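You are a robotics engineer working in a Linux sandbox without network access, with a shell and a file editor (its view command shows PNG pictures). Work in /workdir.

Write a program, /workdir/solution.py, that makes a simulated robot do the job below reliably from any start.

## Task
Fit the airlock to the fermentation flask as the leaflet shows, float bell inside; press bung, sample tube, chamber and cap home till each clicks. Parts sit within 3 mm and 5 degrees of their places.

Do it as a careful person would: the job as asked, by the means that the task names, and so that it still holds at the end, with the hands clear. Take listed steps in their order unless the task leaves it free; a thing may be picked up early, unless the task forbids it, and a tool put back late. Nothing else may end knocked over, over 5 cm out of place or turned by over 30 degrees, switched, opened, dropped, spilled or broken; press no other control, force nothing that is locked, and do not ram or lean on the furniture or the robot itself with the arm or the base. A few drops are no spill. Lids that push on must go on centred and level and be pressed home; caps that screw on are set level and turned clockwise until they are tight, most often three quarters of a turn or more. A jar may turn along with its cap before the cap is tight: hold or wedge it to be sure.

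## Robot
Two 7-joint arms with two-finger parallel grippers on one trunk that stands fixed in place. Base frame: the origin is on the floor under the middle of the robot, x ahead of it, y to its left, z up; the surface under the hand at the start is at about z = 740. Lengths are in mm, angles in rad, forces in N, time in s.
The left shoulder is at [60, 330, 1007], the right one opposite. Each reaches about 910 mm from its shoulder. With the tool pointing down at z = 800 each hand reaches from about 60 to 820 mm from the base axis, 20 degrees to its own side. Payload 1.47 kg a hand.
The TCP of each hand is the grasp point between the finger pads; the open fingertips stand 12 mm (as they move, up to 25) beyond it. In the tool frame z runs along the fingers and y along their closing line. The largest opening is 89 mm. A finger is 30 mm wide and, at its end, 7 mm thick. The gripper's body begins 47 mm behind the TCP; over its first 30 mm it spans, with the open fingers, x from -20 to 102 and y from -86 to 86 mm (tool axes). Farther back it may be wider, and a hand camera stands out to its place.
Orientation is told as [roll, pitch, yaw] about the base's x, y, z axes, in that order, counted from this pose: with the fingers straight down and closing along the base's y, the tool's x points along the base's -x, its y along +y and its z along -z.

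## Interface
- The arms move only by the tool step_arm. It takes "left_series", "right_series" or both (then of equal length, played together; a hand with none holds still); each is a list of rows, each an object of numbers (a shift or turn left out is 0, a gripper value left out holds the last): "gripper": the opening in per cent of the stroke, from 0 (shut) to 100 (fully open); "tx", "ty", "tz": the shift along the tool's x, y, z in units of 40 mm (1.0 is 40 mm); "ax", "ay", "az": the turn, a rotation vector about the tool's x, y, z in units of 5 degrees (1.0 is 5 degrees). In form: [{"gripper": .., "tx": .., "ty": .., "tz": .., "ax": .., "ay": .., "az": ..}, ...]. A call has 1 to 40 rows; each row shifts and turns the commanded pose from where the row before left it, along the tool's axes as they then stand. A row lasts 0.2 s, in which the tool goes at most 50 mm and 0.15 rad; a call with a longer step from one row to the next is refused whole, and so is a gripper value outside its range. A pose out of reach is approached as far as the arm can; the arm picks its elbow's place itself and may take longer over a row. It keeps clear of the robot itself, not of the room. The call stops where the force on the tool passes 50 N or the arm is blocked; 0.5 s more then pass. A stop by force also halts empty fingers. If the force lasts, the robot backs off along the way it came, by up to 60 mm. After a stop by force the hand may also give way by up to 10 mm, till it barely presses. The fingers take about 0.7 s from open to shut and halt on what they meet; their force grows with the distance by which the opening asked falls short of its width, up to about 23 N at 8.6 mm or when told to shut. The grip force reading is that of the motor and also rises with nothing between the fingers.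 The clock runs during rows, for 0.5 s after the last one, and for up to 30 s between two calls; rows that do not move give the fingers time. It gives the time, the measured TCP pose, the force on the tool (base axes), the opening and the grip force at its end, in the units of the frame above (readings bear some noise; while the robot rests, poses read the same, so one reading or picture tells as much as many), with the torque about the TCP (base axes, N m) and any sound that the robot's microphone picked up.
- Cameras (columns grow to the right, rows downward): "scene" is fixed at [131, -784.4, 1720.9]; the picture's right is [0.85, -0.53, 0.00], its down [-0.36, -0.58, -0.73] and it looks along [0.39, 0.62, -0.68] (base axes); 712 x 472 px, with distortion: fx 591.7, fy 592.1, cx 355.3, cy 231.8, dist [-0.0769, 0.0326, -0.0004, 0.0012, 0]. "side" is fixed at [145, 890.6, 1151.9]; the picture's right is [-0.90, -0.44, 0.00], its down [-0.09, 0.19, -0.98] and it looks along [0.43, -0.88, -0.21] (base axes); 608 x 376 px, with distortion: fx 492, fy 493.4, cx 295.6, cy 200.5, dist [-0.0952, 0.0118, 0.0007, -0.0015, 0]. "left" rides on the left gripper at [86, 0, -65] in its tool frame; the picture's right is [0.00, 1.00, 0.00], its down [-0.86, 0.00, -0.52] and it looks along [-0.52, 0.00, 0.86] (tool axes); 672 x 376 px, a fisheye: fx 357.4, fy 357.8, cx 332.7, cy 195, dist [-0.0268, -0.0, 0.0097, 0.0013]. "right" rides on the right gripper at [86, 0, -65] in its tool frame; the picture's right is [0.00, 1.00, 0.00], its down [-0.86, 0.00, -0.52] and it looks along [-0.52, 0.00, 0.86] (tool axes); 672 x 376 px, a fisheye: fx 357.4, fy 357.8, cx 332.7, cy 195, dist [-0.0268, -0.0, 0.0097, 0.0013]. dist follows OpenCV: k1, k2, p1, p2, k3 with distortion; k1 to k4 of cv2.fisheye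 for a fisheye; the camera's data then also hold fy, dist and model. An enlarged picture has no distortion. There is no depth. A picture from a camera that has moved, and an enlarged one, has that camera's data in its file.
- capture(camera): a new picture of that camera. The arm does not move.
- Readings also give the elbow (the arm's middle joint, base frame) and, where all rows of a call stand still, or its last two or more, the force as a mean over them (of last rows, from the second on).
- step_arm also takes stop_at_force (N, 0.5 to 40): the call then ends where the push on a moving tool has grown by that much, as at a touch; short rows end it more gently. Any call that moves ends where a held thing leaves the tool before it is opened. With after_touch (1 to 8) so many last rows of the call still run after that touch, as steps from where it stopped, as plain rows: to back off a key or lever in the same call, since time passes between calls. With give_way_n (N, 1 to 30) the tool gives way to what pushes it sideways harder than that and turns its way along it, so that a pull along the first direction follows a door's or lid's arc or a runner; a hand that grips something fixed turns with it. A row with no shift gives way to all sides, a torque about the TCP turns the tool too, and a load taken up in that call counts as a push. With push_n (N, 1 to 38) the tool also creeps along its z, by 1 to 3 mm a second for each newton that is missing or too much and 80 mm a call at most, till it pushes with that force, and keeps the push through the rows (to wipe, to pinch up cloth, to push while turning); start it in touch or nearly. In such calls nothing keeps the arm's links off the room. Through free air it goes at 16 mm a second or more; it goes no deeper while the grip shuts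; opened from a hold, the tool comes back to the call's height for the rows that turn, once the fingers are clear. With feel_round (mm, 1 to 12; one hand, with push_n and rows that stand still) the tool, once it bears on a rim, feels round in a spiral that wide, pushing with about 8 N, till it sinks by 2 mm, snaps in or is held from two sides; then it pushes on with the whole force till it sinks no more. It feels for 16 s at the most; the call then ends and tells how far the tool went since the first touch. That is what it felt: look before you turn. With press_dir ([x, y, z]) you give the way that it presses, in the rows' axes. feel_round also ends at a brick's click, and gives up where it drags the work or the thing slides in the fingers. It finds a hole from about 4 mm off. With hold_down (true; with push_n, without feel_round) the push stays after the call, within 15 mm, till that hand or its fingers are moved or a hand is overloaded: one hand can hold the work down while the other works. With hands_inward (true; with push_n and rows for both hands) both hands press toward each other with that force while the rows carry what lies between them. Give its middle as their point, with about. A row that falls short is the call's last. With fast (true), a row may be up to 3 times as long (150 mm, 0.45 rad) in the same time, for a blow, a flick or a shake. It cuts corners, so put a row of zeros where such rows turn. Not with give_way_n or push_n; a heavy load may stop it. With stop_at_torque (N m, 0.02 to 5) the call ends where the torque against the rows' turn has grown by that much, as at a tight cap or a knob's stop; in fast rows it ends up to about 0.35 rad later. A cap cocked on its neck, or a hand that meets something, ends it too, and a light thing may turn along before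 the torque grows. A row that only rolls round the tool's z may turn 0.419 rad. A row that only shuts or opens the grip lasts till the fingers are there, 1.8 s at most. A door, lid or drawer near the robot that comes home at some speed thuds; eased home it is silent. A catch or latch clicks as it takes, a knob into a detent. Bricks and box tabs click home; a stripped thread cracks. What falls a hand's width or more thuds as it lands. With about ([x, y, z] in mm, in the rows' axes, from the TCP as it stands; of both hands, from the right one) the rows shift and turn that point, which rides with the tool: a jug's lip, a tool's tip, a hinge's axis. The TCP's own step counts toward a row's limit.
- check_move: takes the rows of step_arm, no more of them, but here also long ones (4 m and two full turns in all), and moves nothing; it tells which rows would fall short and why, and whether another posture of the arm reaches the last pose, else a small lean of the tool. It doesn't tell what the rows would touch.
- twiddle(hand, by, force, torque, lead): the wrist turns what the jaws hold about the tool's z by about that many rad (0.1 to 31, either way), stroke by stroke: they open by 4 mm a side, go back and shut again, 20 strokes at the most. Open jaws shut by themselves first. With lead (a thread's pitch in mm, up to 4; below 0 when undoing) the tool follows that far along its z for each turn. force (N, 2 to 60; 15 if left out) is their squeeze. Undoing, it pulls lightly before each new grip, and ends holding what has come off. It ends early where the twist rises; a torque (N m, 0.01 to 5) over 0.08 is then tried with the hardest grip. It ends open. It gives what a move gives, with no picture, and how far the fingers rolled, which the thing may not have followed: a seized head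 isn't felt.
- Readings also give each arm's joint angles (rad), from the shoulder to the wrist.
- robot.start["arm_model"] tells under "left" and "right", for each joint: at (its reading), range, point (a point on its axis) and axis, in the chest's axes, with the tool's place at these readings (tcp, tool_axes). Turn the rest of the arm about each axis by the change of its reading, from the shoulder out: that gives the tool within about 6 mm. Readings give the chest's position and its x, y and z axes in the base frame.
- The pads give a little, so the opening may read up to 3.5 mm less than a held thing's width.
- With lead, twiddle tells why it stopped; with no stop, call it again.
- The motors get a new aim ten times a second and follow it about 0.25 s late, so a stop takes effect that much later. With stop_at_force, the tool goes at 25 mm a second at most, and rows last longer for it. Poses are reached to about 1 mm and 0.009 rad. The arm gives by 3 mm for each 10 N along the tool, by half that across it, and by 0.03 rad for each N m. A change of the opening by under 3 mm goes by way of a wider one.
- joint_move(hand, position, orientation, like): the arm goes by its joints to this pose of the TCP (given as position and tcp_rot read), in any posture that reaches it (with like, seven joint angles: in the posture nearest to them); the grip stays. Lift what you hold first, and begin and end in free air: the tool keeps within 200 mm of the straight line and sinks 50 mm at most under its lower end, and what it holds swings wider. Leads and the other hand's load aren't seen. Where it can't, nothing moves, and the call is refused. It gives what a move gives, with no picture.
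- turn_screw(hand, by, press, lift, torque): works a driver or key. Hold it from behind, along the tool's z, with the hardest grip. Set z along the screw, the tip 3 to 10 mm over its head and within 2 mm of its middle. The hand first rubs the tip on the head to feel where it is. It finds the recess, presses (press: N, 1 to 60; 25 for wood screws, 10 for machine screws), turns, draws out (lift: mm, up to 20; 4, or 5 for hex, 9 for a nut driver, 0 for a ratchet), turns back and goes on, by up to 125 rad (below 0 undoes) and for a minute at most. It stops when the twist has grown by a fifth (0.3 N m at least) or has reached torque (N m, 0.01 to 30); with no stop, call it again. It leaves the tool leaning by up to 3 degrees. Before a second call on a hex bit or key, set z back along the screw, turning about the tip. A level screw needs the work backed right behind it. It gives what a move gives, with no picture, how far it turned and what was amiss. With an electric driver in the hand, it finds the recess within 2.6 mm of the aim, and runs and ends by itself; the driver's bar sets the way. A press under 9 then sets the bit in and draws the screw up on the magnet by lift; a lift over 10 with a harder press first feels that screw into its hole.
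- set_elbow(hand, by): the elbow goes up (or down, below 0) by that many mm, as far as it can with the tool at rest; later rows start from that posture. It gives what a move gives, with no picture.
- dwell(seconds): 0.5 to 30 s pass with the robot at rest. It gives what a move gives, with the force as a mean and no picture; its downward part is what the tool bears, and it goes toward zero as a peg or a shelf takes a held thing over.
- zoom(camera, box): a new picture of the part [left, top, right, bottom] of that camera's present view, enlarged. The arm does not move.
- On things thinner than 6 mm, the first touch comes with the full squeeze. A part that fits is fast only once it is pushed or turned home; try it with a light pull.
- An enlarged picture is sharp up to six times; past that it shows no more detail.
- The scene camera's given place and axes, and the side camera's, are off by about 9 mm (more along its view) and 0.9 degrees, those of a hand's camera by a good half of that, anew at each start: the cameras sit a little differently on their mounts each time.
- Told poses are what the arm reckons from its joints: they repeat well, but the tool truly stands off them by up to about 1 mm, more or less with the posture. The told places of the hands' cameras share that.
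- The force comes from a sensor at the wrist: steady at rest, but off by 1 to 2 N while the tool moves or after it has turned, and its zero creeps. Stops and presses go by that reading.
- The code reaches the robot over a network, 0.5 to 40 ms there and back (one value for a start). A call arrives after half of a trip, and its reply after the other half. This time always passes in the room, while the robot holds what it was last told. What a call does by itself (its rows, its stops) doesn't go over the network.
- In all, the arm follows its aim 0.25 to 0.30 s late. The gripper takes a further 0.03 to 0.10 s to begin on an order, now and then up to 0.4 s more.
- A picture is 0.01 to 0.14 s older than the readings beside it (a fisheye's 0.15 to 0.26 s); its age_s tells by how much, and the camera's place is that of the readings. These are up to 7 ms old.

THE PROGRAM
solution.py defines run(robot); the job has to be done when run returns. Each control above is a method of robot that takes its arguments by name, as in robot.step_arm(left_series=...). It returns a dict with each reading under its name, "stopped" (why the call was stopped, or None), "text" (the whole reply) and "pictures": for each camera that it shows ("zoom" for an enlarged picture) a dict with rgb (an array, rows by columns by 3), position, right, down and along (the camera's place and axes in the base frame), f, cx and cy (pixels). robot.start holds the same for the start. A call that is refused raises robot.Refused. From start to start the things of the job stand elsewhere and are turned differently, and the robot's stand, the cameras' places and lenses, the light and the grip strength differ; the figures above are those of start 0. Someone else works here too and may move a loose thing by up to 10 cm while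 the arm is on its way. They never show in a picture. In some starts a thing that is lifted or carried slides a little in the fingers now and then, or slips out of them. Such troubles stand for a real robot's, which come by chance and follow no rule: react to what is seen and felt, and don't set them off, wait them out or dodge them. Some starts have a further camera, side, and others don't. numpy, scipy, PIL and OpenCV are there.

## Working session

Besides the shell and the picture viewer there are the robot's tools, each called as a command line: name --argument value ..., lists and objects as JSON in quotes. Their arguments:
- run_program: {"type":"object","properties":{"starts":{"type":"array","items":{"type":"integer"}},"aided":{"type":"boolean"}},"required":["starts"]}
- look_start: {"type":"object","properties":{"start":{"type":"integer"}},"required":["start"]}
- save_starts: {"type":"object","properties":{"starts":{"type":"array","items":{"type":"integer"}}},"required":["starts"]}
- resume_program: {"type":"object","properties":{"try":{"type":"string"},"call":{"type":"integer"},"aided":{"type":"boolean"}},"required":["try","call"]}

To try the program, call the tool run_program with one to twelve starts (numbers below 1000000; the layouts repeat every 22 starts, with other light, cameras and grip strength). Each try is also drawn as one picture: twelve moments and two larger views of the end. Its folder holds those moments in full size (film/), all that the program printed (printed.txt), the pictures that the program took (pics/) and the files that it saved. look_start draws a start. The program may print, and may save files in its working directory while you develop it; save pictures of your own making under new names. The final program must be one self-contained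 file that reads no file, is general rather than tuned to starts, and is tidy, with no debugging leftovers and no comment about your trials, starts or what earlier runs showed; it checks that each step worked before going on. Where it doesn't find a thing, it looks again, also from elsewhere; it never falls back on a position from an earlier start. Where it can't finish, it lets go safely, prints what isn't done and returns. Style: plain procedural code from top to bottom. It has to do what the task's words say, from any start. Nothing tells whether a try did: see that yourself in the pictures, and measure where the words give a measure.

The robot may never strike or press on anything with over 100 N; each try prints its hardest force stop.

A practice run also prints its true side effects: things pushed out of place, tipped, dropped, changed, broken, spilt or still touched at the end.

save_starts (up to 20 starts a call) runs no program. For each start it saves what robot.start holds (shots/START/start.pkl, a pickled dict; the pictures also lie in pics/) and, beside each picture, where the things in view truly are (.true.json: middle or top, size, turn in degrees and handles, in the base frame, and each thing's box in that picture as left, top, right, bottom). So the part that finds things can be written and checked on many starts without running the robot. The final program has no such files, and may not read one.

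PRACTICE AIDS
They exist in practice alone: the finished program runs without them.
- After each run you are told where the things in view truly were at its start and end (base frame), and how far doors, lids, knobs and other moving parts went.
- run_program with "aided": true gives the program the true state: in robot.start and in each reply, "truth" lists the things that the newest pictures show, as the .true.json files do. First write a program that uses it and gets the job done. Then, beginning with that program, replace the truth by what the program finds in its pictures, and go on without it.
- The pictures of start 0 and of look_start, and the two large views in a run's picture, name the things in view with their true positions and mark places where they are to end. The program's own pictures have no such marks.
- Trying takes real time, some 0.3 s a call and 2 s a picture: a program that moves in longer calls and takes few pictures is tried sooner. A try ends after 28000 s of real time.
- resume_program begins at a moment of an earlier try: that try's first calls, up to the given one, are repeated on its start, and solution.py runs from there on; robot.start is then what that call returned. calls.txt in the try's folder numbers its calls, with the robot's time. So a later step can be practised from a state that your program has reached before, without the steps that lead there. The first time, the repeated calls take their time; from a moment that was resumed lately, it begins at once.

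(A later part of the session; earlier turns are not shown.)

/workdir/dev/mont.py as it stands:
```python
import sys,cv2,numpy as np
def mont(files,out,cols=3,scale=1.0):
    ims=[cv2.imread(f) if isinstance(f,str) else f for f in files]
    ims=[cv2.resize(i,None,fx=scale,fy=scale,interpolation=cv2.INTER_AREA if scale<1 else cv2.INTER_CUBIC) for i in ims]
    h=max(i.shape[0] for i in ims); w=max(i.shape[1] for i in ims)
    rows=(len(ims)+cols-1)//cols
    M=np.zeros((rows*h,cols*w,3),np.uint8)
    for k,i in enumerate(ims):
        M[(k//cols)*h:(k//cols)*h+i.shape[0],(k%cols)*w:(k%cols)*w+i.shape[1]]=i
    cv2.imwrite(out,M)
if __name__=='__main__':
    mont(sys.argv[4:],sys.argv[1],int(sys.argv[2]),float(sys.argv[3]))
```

View /workdir/dev/m.png

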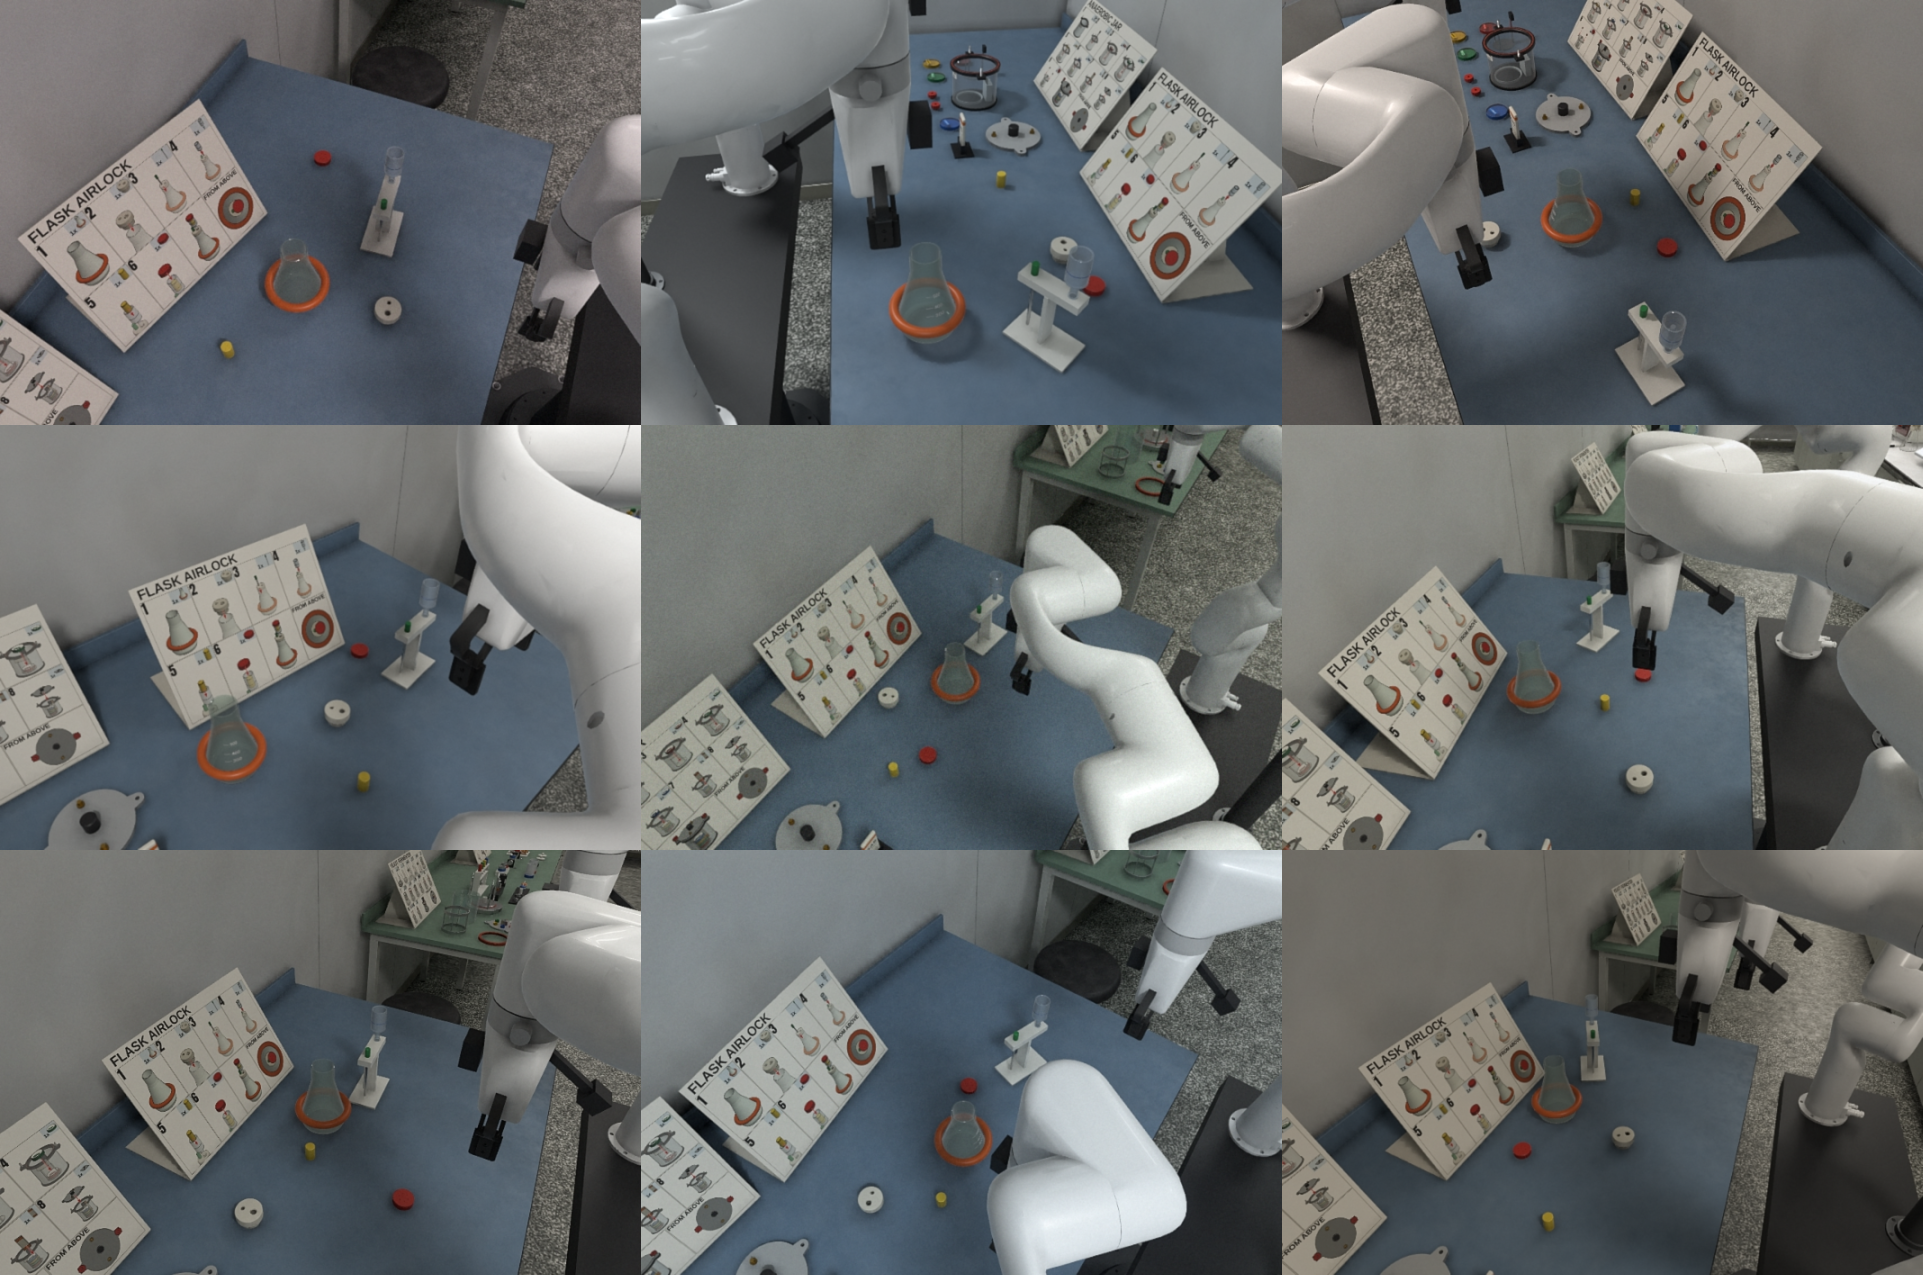

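View /workdir/dev/m2.png

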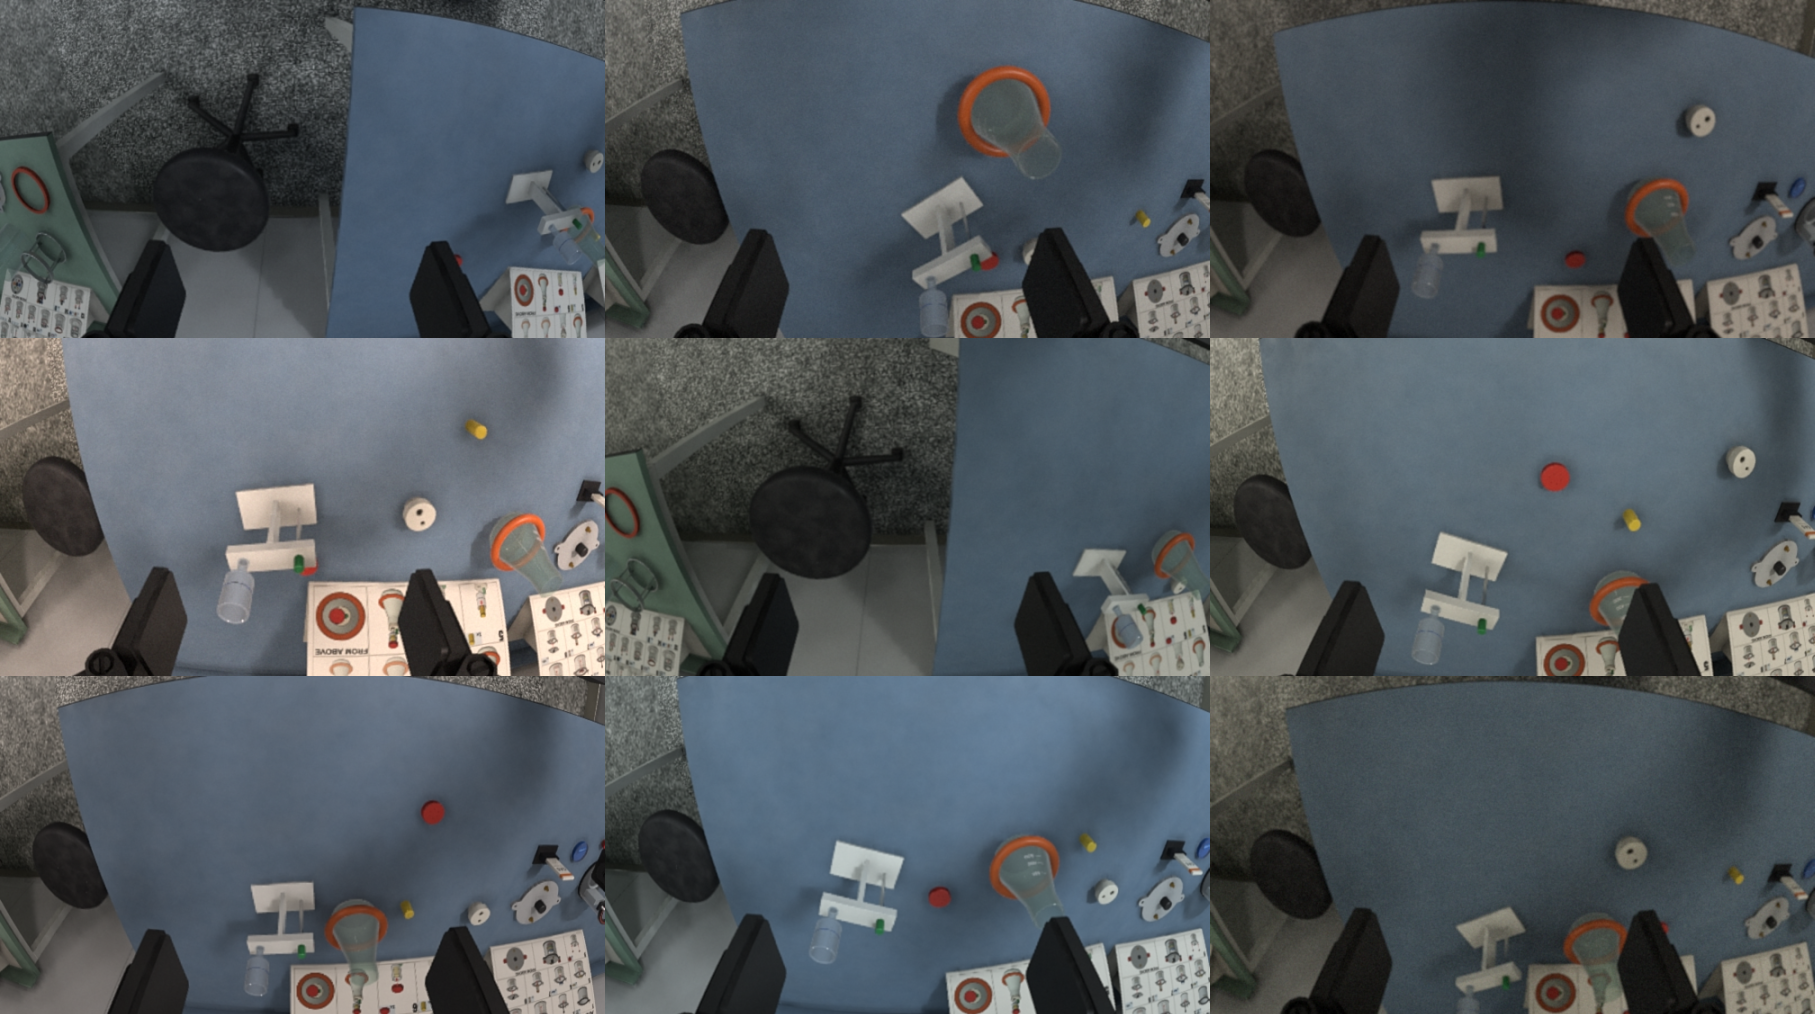

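look_start --start 3

```text
time_s: 0.0
left_position: [471.9, 466.9, 1097.2]
left_tcp_rot: [0.002, 0.0, 0.0]
left_wrist_force: [0.0, 0.0, 0.0]
left_torque: [0.0, 0.0, 0.0]
left_opening: 88.7
left_gripper_force: 0.1
left_joint angles: [-1.656, -0.401, 1.086, 1.813, 0.353, 1.525, 2.519]
left_elbow: [114.0, 242.1, 1285.9]
right_position: [391.8, -12.6, 1145.9]
right_tcp_rot: [0.002, 0.0, 0.0]
right_wrist_force: [0.0, 0.0, 0.0]
right_torque: [0.0, 0.0, 0.0]
right_opening: 88.7
right_gripper_force: 0.2
right_joint angles: [0.679, -0.03, 0.082, 1.56, 0.003, 1.609, -2.379]
right_elbow: [91.0, -299.0, 1300.9]
chest position: [-0.0, -0.0, 1007.0]
chest axes: [[1.0, 0.0, 0.0], [0.0, 1.0, 0.0], [0.0, 0.0, 1.0]]
pictures: runs/003_start3/pics/000_scene.png, runs/003_start3/pics/000_right.png, runs/003_start3/pics/000_left.png, runs/003_start3/pics/000_side.png
```

```bash
cd /workdir; cat > solution.py <<'E'
import cv2, numpy as np
def run(robot):
    def z(cam,box,name):
        r=robot.zoom(camera=cam,box=box)
        p=r['pictures']['zoom']
        print(name,r['text'],{k:(v if k!='rgb' else v.shape) for k,v in p.items()})
        cv2.imwrite(name+'.png',p['rgb'][:,:,::-1])
    z('scene',[140,100,400,350],'leaf')
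    z('scene',[150,140,280,260],'leaf1')
    z('scene',[250,110,380,220],'leaf2')
    z('scene',[170,230,300,340],'leaf3')
    z('scene',[270,180,390,300],'leaf4')
    z('right',[230,150,370,330],'stand')
    z('right',[430,160,500,230],'bung')
    z('scene',[420,160,520,300],'stand2')
    z('scene',[200,290,320,400],'flask')
E
```

```text
(no output)
```

run_program --starts '[4]' --aided true

```text
start 4: the program ran to its end; ended at 1 s after 9 calls; force stops 0; side effects: none; picture: runs/004_start4/film.png
truly, at the start (base frame, mm): fermentation flask middle [674.0, 365.0, 822.0], turned -115.0 degrees; float bell middle [476.0, 219.0, 757.0], turned 88.0 degrees; silicone bung middle [623.0, 145.0, 756.0], turned -155.0 degrees; sample tube middle [619.0, -48.0, 825.0], turned -84.0 degrees; airlock chamber middle [627.0, -117.0, 909.0], turned -84.0 degrees; airlock cap middle [737.0, -35.0, 746.0], turned 1.0 degrees; tube stand middle [623.0, -82.0, 807.0], turned -84.0 degrees
truly, at the end (base frame, mm): fermentation flask middle [674.0, 365.0, 822.0], turned -115.0 degrees; float bell middle [476.0, 219.0, 757.0], turned 88.0 degrees; silicone bung middle [623.0, 145.0, 756.0], turned -155.0 degrees; sample tube middle [619.0, -48.0, 825.0], turned -84.0 degrees; airlock chamber middle [627.0, -117.0, 909.0], turned -84.0 degrees; airlock cap middle [737.0, -35.0, 746.0], turned 1.0 degrees; tube stand middle [623.0, -82.0, 807.0], turned -84.0 degrees
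, 712, 3)}
leaf1 3.90 times; it has an f, cx and cy of its own {'position': array([ 169.7,  602.7, 1516.5]), 'right': array([-0.6724, -0.7401,  0.    ]), 'down': array([-0.4718,  0.4286, -0.7705]), 'along': array([ 0.5703, -0.5181, -0.6374]), 'f': 2060.2, 'cx': 909.9, 'cy': 363.0, 'age_s': 0.086, 'rgb': (475, 712, 3)}
leaf2 4.28 times; it has an f, cx and cy of its own {'position': array([ 169.7,  602.7, 1516.5]), 'right': array([-0.6724, -0.7401,  0.    ]), 'down': array([-0.4718,  0.4286, -0.7705]), 'along': array([ 0.5703, -0.5181, -0.6374]), 'f': 2259.9, 'cx': 530.2, 'cy': 524.9, 'age_s': 0.07, 'rgb': (475, 712, 3)}
leaf3 4.26 times; it has an f, cx and cy of its own {'position': array([ 169.7,  602.7, 1516.5]), 'right': array([-0.6724, -0.7401,  0.    ]), 'down': array([-0.4718,  0.4286, -0.7705]), 'along': array([ 0.5703, -0.5181, -0.6374]), 'f': 2247.8, 'cx': 873.9, 'cy': 7.5, 'age_s': 0.063, 'rgb': (475, 712, 3)}
leaf4 3.94 times; it has an f, cx and cy of its own {'position': array([ 169.7,  602.7, 1516.5]), 'right': array([-0.6724, -0.7401,  0.    ]), 'down': array([-0.4718,  0.4286, -0.7705]), 'along': array([ 0.5703, -0.5181, -0.6374]), 'f': 2080.7, 'cx': 456.3, 'cy': 204.6, 'age_s': 0.046, 'rgb': (475, 712, 3)}
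stand 3.47 times; it has an f, cx and cy of its own {'position': array([ 373.2,  -51.1, 1174.1]), 'right': array([ 0.0013,  1.    , -0.001 ]), 'down': array([ 8.550e-01, -6.000e-04,  5.186e-01]), 'along': array([ 0.5186, -0.0016, -0.855 ]), 'f': 1241.0, 'cx': 461.7, 'cy': 161.8, 'age_s': 0.194, 'rgb': (672, 672, 3)}
bung 7.01 times; it has an f, cx and cy of its own {'position': array([ 373.2,  -51. , 1174.1]), 'right': array([ 0.0013,  1.    , -0.001 ]), 'down': array([ 8.550e-01, -6.000e-04,  5.186e-01]), 'along': array([ 0.5186, -0.0016, -0.855 ]), 'f': 2506.8, 'cx': -655.3, 'cy': 335.8, 'age_s': 0.198, 'rgb': (672, 672, 3)}
stand2 3.37 times; it has an f, cx and cy of its own {'position': array([ 169.7,  602.7, 1516.5]), 'right': array([-0.6724, -0.7401,  0.    ]), 'down': array([-0.4718,  0.4286, -0.7705]), 'along': array([ 0.5703, -0.5181, -0.6374]), 'f': 1776.2, 'cx': -32.3, 'cy': 243.2, 'age_s': 0.036, 'rgb': (475, 712, 3)}
flask 4.22 times; it has an f, cx and cy of its own {'position': array([ 169.7,  602.7, 1516.5]), 'right': array([-0.6724, -0.7401,  0.    ]), 'down': array([-0.4718,  0.4286, -0.7705]), 'along': array([ 0.5703, -0.5181, -0.6374]), 'f': 2227.3, 'cx': 763.5, 'cy': -245.9, 'age_s': 0.086, 'rgb': (475, 712, 3)}
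```

```bash
cd /workdir; ls -R runs/004_start4; cat runs/004_start4/calls.txt; cd runs/004_start4; python3 ../../dev/mont.py ../../dev/m.png 2 1.3 leaf1.png leaf2.png leaf3.png leaf4.png;  python3 ../../dev/mont.py ../../dev/m2.png 2 1 stand.png bung.png stand2.png flask.png
```

```text
runs/004_start4:
bung.png
calls.txt
film
film.png
flask.png
leaf.png
leaf1.png
leaf2.png
leaf3.png
leaf4.png
pics
printed.txt
solution.py
stand.png
stand2.png

runs/004_start4/film:
00_0s.png
01_0s.png
02_0s.png
03_0s.png
04_0s.png
05_0s.png
06_1s.png
07_1s.png
08_1s.png
09_1s.png
10_1s.png
11_1s.png

runs/004_start4/pics:
000_left.json
000_left.png
000_right.json
000_right.png
000_scene.json
000_scene.png
000_side.json
000_side.png
001_zoom.json
001_zoom.png
002_zoom.json
002_zoom.png
003_zoom.json
003_zoom.png
004_zoom.json
004_zoom.png
005_zoom.json
005_zoom.png
006_zoom.json
006_zoom.png
007_zoom.json
007_zoom.png
008_zoom.json
008_zoom.png
009_zoom.json
009_zoom.png
1 0.1 s zoom
2 0.1 s zoom
3 0.2 s zoom
4 0.2 s zoom
5 0.3 s zoom
6 0.3 s zoom
7 0.4 s zoom
8 0.5 s zoom
9 0.5 s zoom
```

View /workdir/dev/m.png

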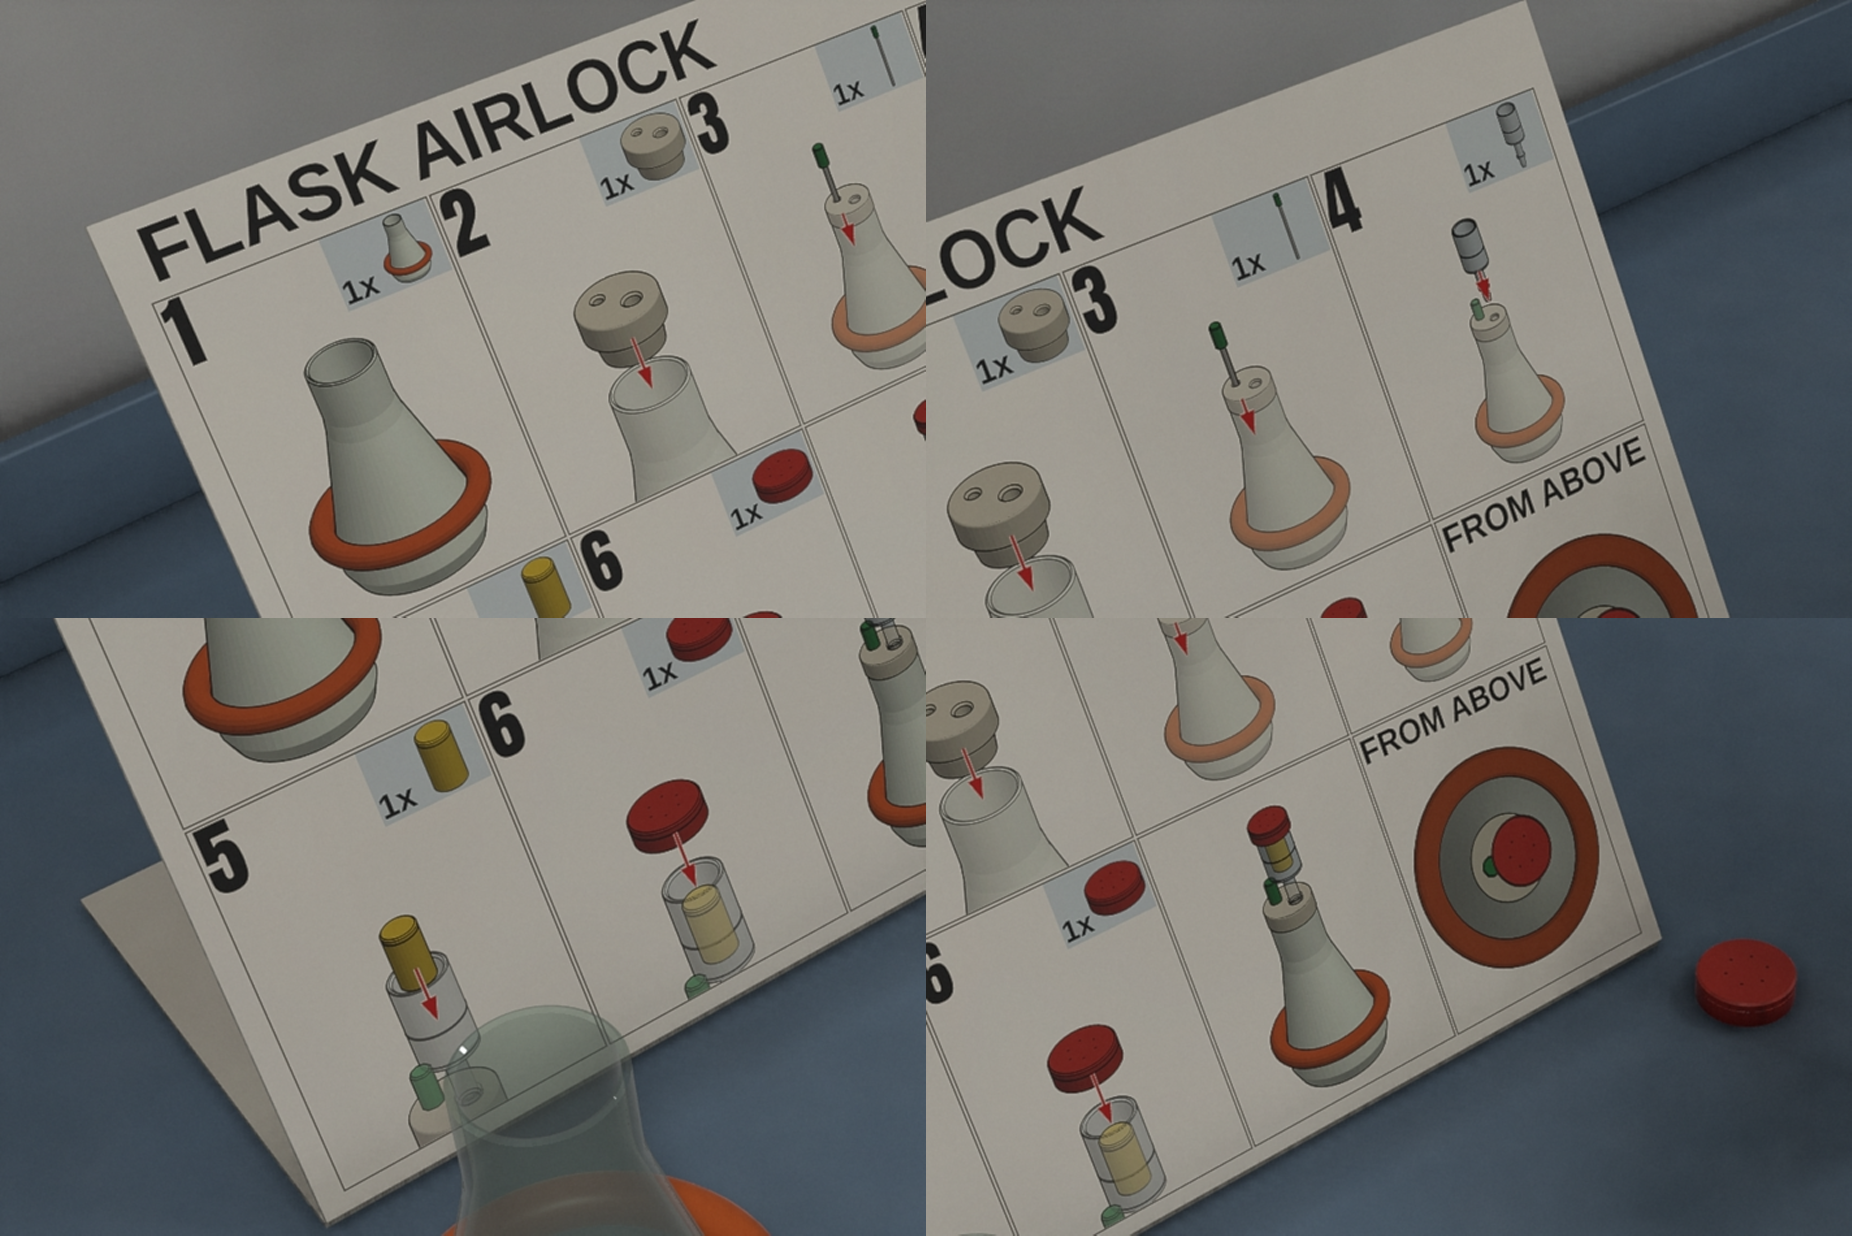

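View /workdir/dev/m2.png

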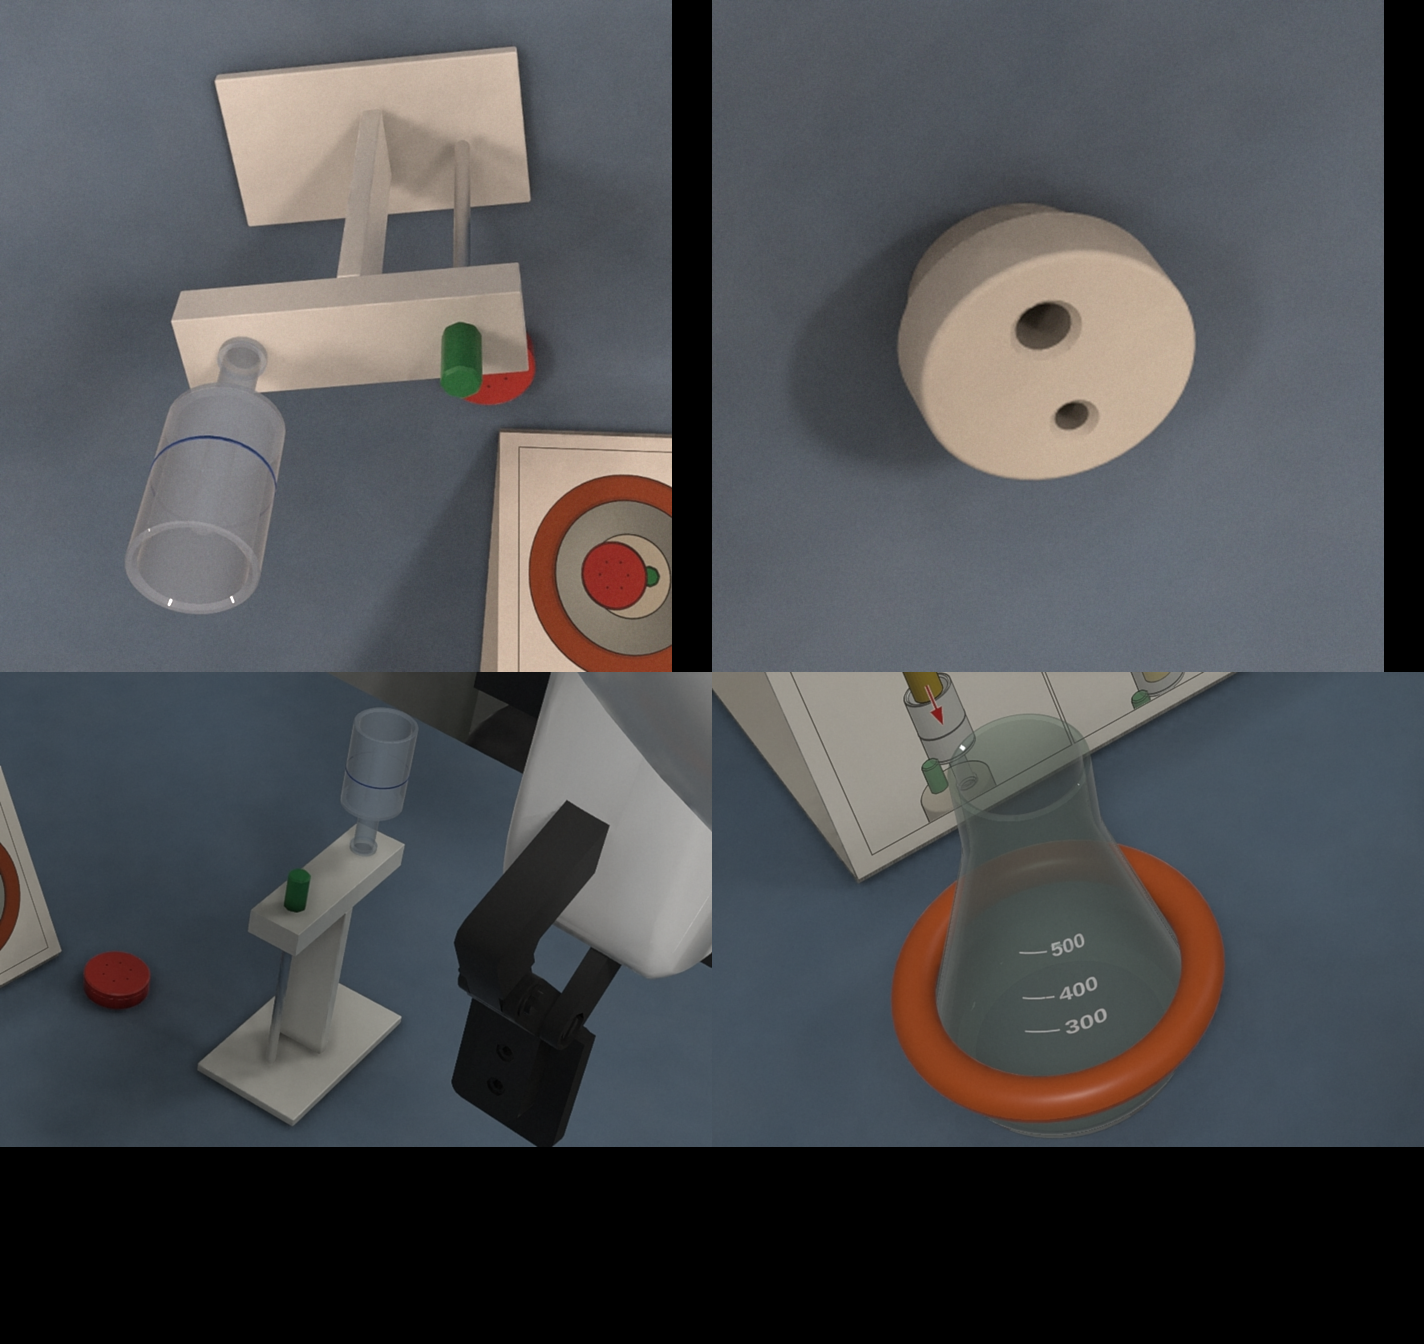

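```bash
cd /workdir; cat > dev/lib0.py <<'E'
import cv2, numpy as np, pickle, time
from scipy.spatial.transform import Rotation as Rot
UP=np.array([0.,0,1]); R0=np.diag([-1.,1,-1])
np.set_printoptions(precision=3,suppress=True,linewidth=160)
S={}
def note(r):
    for k,v in r.items():
        if k.startswith(('left','right')): S[k]=v
    S['last']=r
    return r
def pose(h):
    return np.array(S[h+'_position'],float), Rot.from_euler('xyz',S[h+'_tcp_rot']).as_matrix()@R0
def axes(az,tilt):
    az,tilt=np.radians([az,tilt])
    o=np.array([np.cos(az),np.sin(az),0]); z=np.sin(tilt)*o-np.cos(tilt)*UP; x=np.cos(tilt)*o+np.sin(tilt)*UP
    return np.column_stack([x,np.cross(z,x),z])
def rows_to(p,R,p1,R1,step=40,turn=0.13,grip=None):
    w=Rot.from_matrix(R.T@R1).as_rotvec()
    n=int(max(1,np.ceil(np.linalg.norm(p1-p)/step),np.ceil(np.linalg.norm(w)/turn)))
    out=[]
    for i in range(n):
        Ri=R@Rot.from_rotvec(w*i/n).as_matrix(); t=Ri.T@(p1-p)/n/40; a=np.degrees(w/n)/5
        row=dict(zip(('tx','ty','tz','ax','ay','az'),map(float,[*t,*a])))
        if grip is not None: row['gripper']=grip
        out.append(row)
    return out
def move(robot,h,p1,R1=None,step=40,grip=None,**kw):
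    p,R=pose(h)
    if R1 is None: R1=R
    rows=rows_to(p,R,np.array(p1,float),R1,step=step,grip=grip)
    for i in range(0,len(rows),40):
        r=note(robot.step_arm(**{h+'_series':rows[i:i+40]},**kw))
    p,R=pose(h)
    print('move',h,np.array(p1),'err',p-p1,np.degrees(Rot.from_matrix(R@R1.T).as_rotvec()),r['stopped'],'q',S[h+'_joint angles'],'F',S[h+'_wrist_force'],'t',r['time_s'],list(r['pictures']))
    return r
def grip(robot,h,g):
    r=note(robot.step_arm(**{h+'_series':[{'gripper':g}]}))
    print('grip',g,S[h+'_opening'],S[h+'_gripper_force'],r['time_s'])
    return r
def proj(c,P):
    P=np.atleast_2d(P)-c['position']; X=P@np.array([c['right'],c['down'],c['along']]).T
    if c.get('model')=='fisheye':
        r=np.hypot(X[:,0],X[:,1])+1e-9; th=np.arctan2(r,X[:,2]); k=c['dist']
        s=th*(1+k[0]*th**2+k[1]*th**4+k[2]*th**6+k[3]*th**8)/r
        return np.column_stack([c['f']*s*X[:,0]+c['cx'],c['fy']*s*X[:,1]+c['cy']])
    return np.column_stack([c['f']*X[:,0]/X[:,2]+c['cx'],c.get('fy',c['f'])*X[:,1]/X[:,2]+c['cy']])
LOG=[]
def keep(name,pic):
    LOG.append((name,pic,{k:v for k,v in S.items() if k!='last'},S['last'].get('truth')))
    cv2.imwrite(name+'.png',pic['rgb'][:,:,::-1])
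    pickle.dump(LOG,open('log.pkl','wb'))
def cam_now(robot,h):
    p,R=pose(h); c=dict(robot.start['pictures'][h])
    c['position']=p+R@[86,0,-65]; c['right']=R@[0,1,0]; c['down']=R@[-.8552,0,-.5183]; c['along']=R@[-.5183,0,.8552]
    return c
def zoom_at(robot,h,P,rad,name):
    c=cam_now(robot,h) if h in('left','right') else robot.start['pictures'][h]
    u,v=proj(c,np.array(P,float))[0]; s=rad*c['f']/np.linalg.norm(P-c['position'])
    H,W=c['rgb'].shape[:2]
    r=robot.zoom(camera=h,box=[int(max(0,u-s)),int(max(0,v-s)),int(min(W,u+s)),int(min(H,v+s))])
    keep(name,r['pictures']['zoom']); return r['pictures']['zoom']
def cap(robot,h,name):
    r=robot.capture(camera=h); keep(name,r['pictures'][h]); return r['pictures'][h]
def look_from(campos,target,az=None):
    """tool pose with the camera at campos looking at target"""
    campos=np.array(campos,float); d=np.array(target,float)-campos; d/=np.linalg.norm(d)
    az=np.degrees(np.arctan2(d[1],d[0])); t=np.degrees(np.arccos(-d[2]))+31.2
    R=axes(az,t); return campos-R@[86,0,-65],R
E
cat > dev/e1.py <<'E'
def run(robot):
    note(robot.start)
    print(robot.start.get('truth'))
    t=time.time()
    for h in ('left','right'):
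        cap(robot,h,h+'_open')
        for i,b in enumerate([[90,230,230,376],[440,230,580,376]]):
            keep(f'{h}_finger{i}',robot.zoom(camera=h,box=b)['pictures']['zoom'])
    print('real',time.time()-t)
    move(robot,'left',[400,400,1100],axes(90,0))
    print(S['last']['text'])
    move(robot,'left',[450,350,1050],axes(0,25))
    move(robot,'right',[400,-300,1100],axes(-90,0))
    move(robot,'right',[450,-250,1100],axes(0,25))
    print('real',time.time()-t)
    cap(robot,'left','ovl'); cap(robot,'right','ovr')
    # parts from the side with the right hand
    p,R=look_from([450,-150,1010],[627,-117,915]); move(robot,'right',p,R)
    move(robot,'right',p,R)
    cap(robot,'right','side')
    zoom_at(robot,'right',np.array([627,-117,915.]),55,'chamber')
    zoom_at(robot,'right',np.array([619,-48,880.]),35,'head')
    zoom_at(robot,'right',np.array([619,-48,780.]),45,'tip')
    cap(robot,'scene','scene')
    print('real',time.time()-t)
E
cat dev/lib0.py dev/e1.py > solution.py
```

```text
(no output)
```

run_program --starts '[4]' --aided true

```text
start 4: the program ran to its end; ended at 11 s after 19 calls; force stops 0; side effects: none; picture: runs/005_start4/film.png
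truly, at the start (base frame, mm): fermentation flask middle [674.0, 365.0, 822.0], turned -115.0 degrees; float bell middle [476.0, 219.0, 757.0], turned 88.0 degrees; silicone bung middle [623.0, 145.0, 756.0], turned -155.0 degrees; sample tube middle [619.0, -48.0, 825.0], turned -84.0 degrees; airlock chamber middle [627.0, -117.0, 909.0], turned -84.0 degrees; airlock cap middle [737.0, -35.0, 746.0], turned 1.0 degrees; tube stand middle [623.0, -82.0, 807.0], turned -84.0 degrees
truly, at the end (base frame, mm): fermentation flask middle [674.0, 365.0, 822.0], turned -115.0 degrees; float bell middle [476.0, 219.0, 757.0], turned 88.0 degrees; silicone bung middle [623.0, 145.0, 756.0], turned -155.0 degrees; sample tube middle [619.0, -48.0, 825.0], turned -84.0 degrees; airlock chamber middle [627.0, -117.0, 909.0], turned -84.0 degrees; airlock cap middle [737.0, -35.0, 746.0], turned 1.0 degrees; tube stand middle [623.0, -82.0, 807.0], turned -84.0 degrees; gas sachet middle [575.0, 580.0, 792.0], turned -90.0 degrees
144.0], 'yaw': -84.0, 'tilt': 0, 'foot_top_z': [753.0, 897.0]}, {'name': 'airlock chamber', 'centre': [627.0, -117.0, 909.0], 'size': [35.0, 35.0, 104.0], 'yaw': -84.0, 'tilt': 0, 'foot_top_z': [857.0, 961.0]}, {'name': 'airlock cap', 'centre': [737.0, -35.0, 746.0], 'size': [42.0, 42.0, 13.0], 'yaw': 1.0, 'tilt': 0, 'foot_top_z': [740.0, 753.0]}, {'name': 'tube stand', 'centre': [623.0, -82.0, 807.0], 'size': [120.0, 70.0, 135.0], 'yaw': -84.0, 'tilt': 0, 'foot_top_z': [740.0, 875.0]}]
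real 4.824057340621948
move left [ 400  400 1100] err [-14.1 -33.3  14.8] [-0.261  0.194 16.604] None q [2.353, -1.651, -0.358, 1.862, -1.061, 2.728, -3.065] F [0.3, -0.2, 0.1] t 3.4 []
time_s: 3.4
left_position: [385.9, 366.7, 1114.8]
left_tcp_rot: [-0.004, -0.004, -1.281]
left_wrist_force: [0.3, -0.2, 0.1]
left_torque: [0.08, 0.19, 0.0]
left_opening: 88.8
left_gripper_force: 0.0
left_joint angles: [2.353, -1.651, -0.358, 1.862, -1.061, 2.728, -3.065]
left_elbow: [281.8, 527.0, 1032.0]
left hand out of reach, approached as far as the arm can: row 11 (row 11: the arm would meet the robot's body; short by 7.0 mm and 0.052 rad)
right_position: [460.4, -50.9, 1108.7]
right_tcp_rot: [0.0, 0.0, -0.002]
right_wrist_force: [-0.1, 0.0, 0.3]
right_torque: [-0.01, 0.0, 0.0]
right_opening: 88.8
right_gripper_force: 0.0
right_joint angles: [0.424, 0.045, 0.19, 1.581, -0.009, 1.515, -2.524]
right_elbow: [115.1, -293.9, 1297.0]
left joints allow a turn about the tool's z of: [0.0, -6.283]
chest position: [0.0, 0.0, 1007.1]
chest axes: [[1.0, -0.0001, 0.0], [0.0001, 1.0, 0.0], [0.0, 0.0, 1.0]]
move left [ 450  350 1050] err [-64.4  16.9  65. ] [-23.162  17.589 104.719] None q [2.353, -1.649, -0.36, 1.862, -1.061, 2.73, -3.065] F [0.1, -0.1, 0.0] t 4.1 []
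move right [ 400 -300 1100] err [ 4.9 20.2 -0.4] [ 0.158 -0.239 -6.921] None q [2.616, -1.693, -0.377, 1.874, -1.168, 2.73, -3.061] F [-1.1, 0.2, 1.2] t 8.1 []
move right [ 450 -250 1100] err [-45.2 -30.3   0. ] [ 21.42   18.637 -95.144] None q [2.616, -1.691, -0.377, 1.873, -1.168, 2.73, -3.061] F [-1.2, 0.3, 1.3] t 8.9 []
real 8.866025447845459
move right [ 518.776 -137.177  927.985] err [-113.976 -143.123  172.015] [ 72.212  76.661 -79.687] None q [2.616, -1.691, -0.375, 1.873, -1.168, 2.73, -3.061] F [-1.1, 0.2, 1.3] t 9.8 []
move right [ 518.776 -137.177  927.985] err [-113.976 -143.123  172.015] [ 72.212  76.661 -79.687] None q [2.616, -1.693, -0.375, 1.873, -1.168, 2.73, -3.061] F [-1.2, 0.2, 1.3] t 10.5 []
real 15.533146619796753
```

```bash
cd /workdir; cat >> dev/lib0.py <<'E'

def skew_rot(a,t):
    K=np.array([[0,-a[2],a[1]],[a[2],0,-a[0]],[-a[1],a[0],0]])
    return np.eye(3)+np.sin(t)*K+(1-np.cos(t))*K@K
ARM={}
def load_arms(start):
    c=np.array(start['chest position']); A=np.array(start['chest axes']).T
    for h,m in start['arm_model'].items():
        ax=np.array(m['axis'])@A.T
        ARM[h]=dict(at=np.array(m['at']),range=np.array(m['range']),point=np.array(m['point'])@A.T+c,axis=ax/np.linalg.norm(ax,axis=1)[:,None],tcp=A@m['tcp']+c,R=A@np.array(m['tool_axes']).T)
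def fk(h,q):
    m=ARM[h]; R=np.eye(3); t=np.zeros(3); P=[];A=[]
    for i in range(7):
        P.append(R@m['point'][i]+t); A.append(R@m['axis'][i])
        Ri=skew_rot(m['axis'][i],q[i]-m['at'][i])
        t=t+R@(m['point'][i]-Ri@m['point'][i]); R=R@Ri
    return R@m['tcp']+t,R@m['R'],np.array(P),np.array(A)
def ik(h,p,R,q0=None):
    m=ARM[h]; sg=1 if h=='right' else -1
    if q0 is None:
        d=p-m['point'][0]; q0=np.array([sg*np.arctan2(d[1],d[0]),0.3,0,1.5,0,1.0,0])
    q=np.array(q0,float)
    for it in range(100):
        pp,RR,P,A=fk(h,q)
        e=np.r_[(p-pp)/300,Rot.from_matrix(R@RR.T).as_rotvec()]
        J=np.vstack([np.cross(A,pp-P).T/300,A.T]); J[:,2]*=0.3
        dq=J.T@np.linalg.solve(J@J.T+1e-3*np.eye(6),e); dq[2]*=.3
        q=np.clip(q+dq*min(1,.4/(np.abs(dq).max()+1e-9)),m['range'][:,0]+.05,m['range'][:,1]-.05)
        if np.linalg.norm(e)<1e-3: return q
    return None
def jmove(robot,h,p,R):
    p=np.array(p,float); q=ik(h,p,R)
    kw={} if q is None else dict(like=[float(x) for x in q])
    r=note(robot.joint_move(hand=h,position=[float(x) for x in p],orientation=[float(x) for x in Rot.from_matrix(R@R0).as_euler('xyz')],**kw))
    pp,RR=pose(h)
    print('jmove',h,p,'err',pp-p,np.degrees(Rot.from_matrix(RR@R.T).as_rotvec()),r['stopped'],'like',q,'q',S[h+'_joint angles'],'t',r['time_s'])
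E
cat > dev/t.py <<'E'
exec(open('dev/lib0.py').read())
s=pickle.load(open('shots/0/start.pkl','rb')); load_arms(s)
for h in ARM:
    print(h,fk(h,np.zeros(7)))
    print(ik(h,np.array([550,200*(1 if h=='left' else -1),1000.]),axes(0,25)))
    print(ik(h,np.array([550,200*(1 if h=='left' else -1),1000.]),axes(60,25)))
E
python3 dev/t.py
cat > dev/e1.py <<'E'
def run(robot):
    note(robot.start); load_arms(robot.start)
    t=time.time()
    jmove(robot,'left',[450,350,1100],axes(0,25))
    jmove(robot,'right',[450,-250,1100],axes(0,25))
    print(S['last']['text'])
    cap(robot,'left','ovl'); cap(robot,'right','ovr')
    p,R=look_from([450,-150,1010],[627,-117,915]); jmove(robot,'right',[400,-250,1100],R); move(robot,'right',p,R)
    move(robot,'right',p,R)
    cap(robot,'right','side')
    zoom_at(robot,'right',np.array([627,-117,915.]),55,'chamber')
    zoom_at(robot,'right',np.array([619,-48,880.]),35,'head')
    zoom_at(robot,'right',np.array([619,-48,780.]),45,'tip')
    cap(robot,'scene','scene')
    p,R=look_from([450,-150,1110],[627,-117,1015]); move(robot,'right',p,R)
    # look at the left gripper
    p,R=look_from([450,-50,1150],[450,350,1150]); jmove(robot,'right',p,R)
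    for az in (0,-90,90):
        jmove(robot,'left',[450,350,1030],axes(az,0))
        cap(robot,'right',f'g{az}_100')
        zoom_at(robot,'right',np.array([450,350,1130.]),170,f'gz{az}_100')
        for g in (20,0):
            grip(robot,'left',g)
            zoom_at(robot,'right',np.array([450,350,1090.]),100,f'gz{az}_{g}')
        grip(robot,'left',100)
    print('real',time.time()-t)
E
cat dev/lib0.py dev/e1.py > solution.py
```

```text
left (array([ -41.049,  329.925, 1889.393]), array([[-1., -0.,  0.],
       [ 0., -1., -0.],
       [ 0., -0.,  1.]]), array([[  59.9  ,  330.1  , 1007.2  ],
       [  59.9  ,  330.1  , 1007.2  ],
       [  59.972,  330.103, 1300.145],
       [ 112.429,  330.103, 1300.148],
       [  34.976,  330.038, 1642.667],
       [  34.976,  330.038, 1642.667],
       [ -40.989,  330.02 , 1739.593]]), array([[ 0.,  0., -1.],
       [ 0.,  1.,  0.],
       [-0., -0., -1.],
       [ 0.,  1.,  0.],
       [-0., -0., -1.],
       [ 0.,  1.,  0.],
       [-0.,  0., -1.]]))
[ 0.295 -0.162 -0.002  2.275 -0.212  0.62   0.441]
[ 0.45   0.064 -0.013  1.927 -0.477  1.156  1.681]
right (array([ -41.286, -329.743, 1889.56 ]), array([[-1.,  0., -0.],
       [-0., -1.,  0.],
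       [-0.,  0.,  1.]]), array([[  59.9  , -329.9  , 1007.2  ],
       [  59.9  , -329.9  , 1007.2  ],
       [  59.876, -329.947, 1300.186],
       [ 112.35 , -329.847, 1300.224],
       [  34.805, -329.884, 1642.757],
       [  34.805, -329.884, 1642.757],
       [ -41.249, -329.849, 1739.76 ]]), array([[ 0.,  0.,  1.],
       [-0.,  1.,  0.],
       [ 0.,  0.,  1.],
       [-0.,  1., -0.],
       [-0.,  0.,  1.],
       [-0.,  1., -0.],
       [-0.,  0.,  1.]]))
[ 0.295 -0.163 -0.002  2.275 -0.212  0.62   0.44 ]
[ 0.134 -0.081  0.006  2.14   0.457  0.857 -1.171]
```

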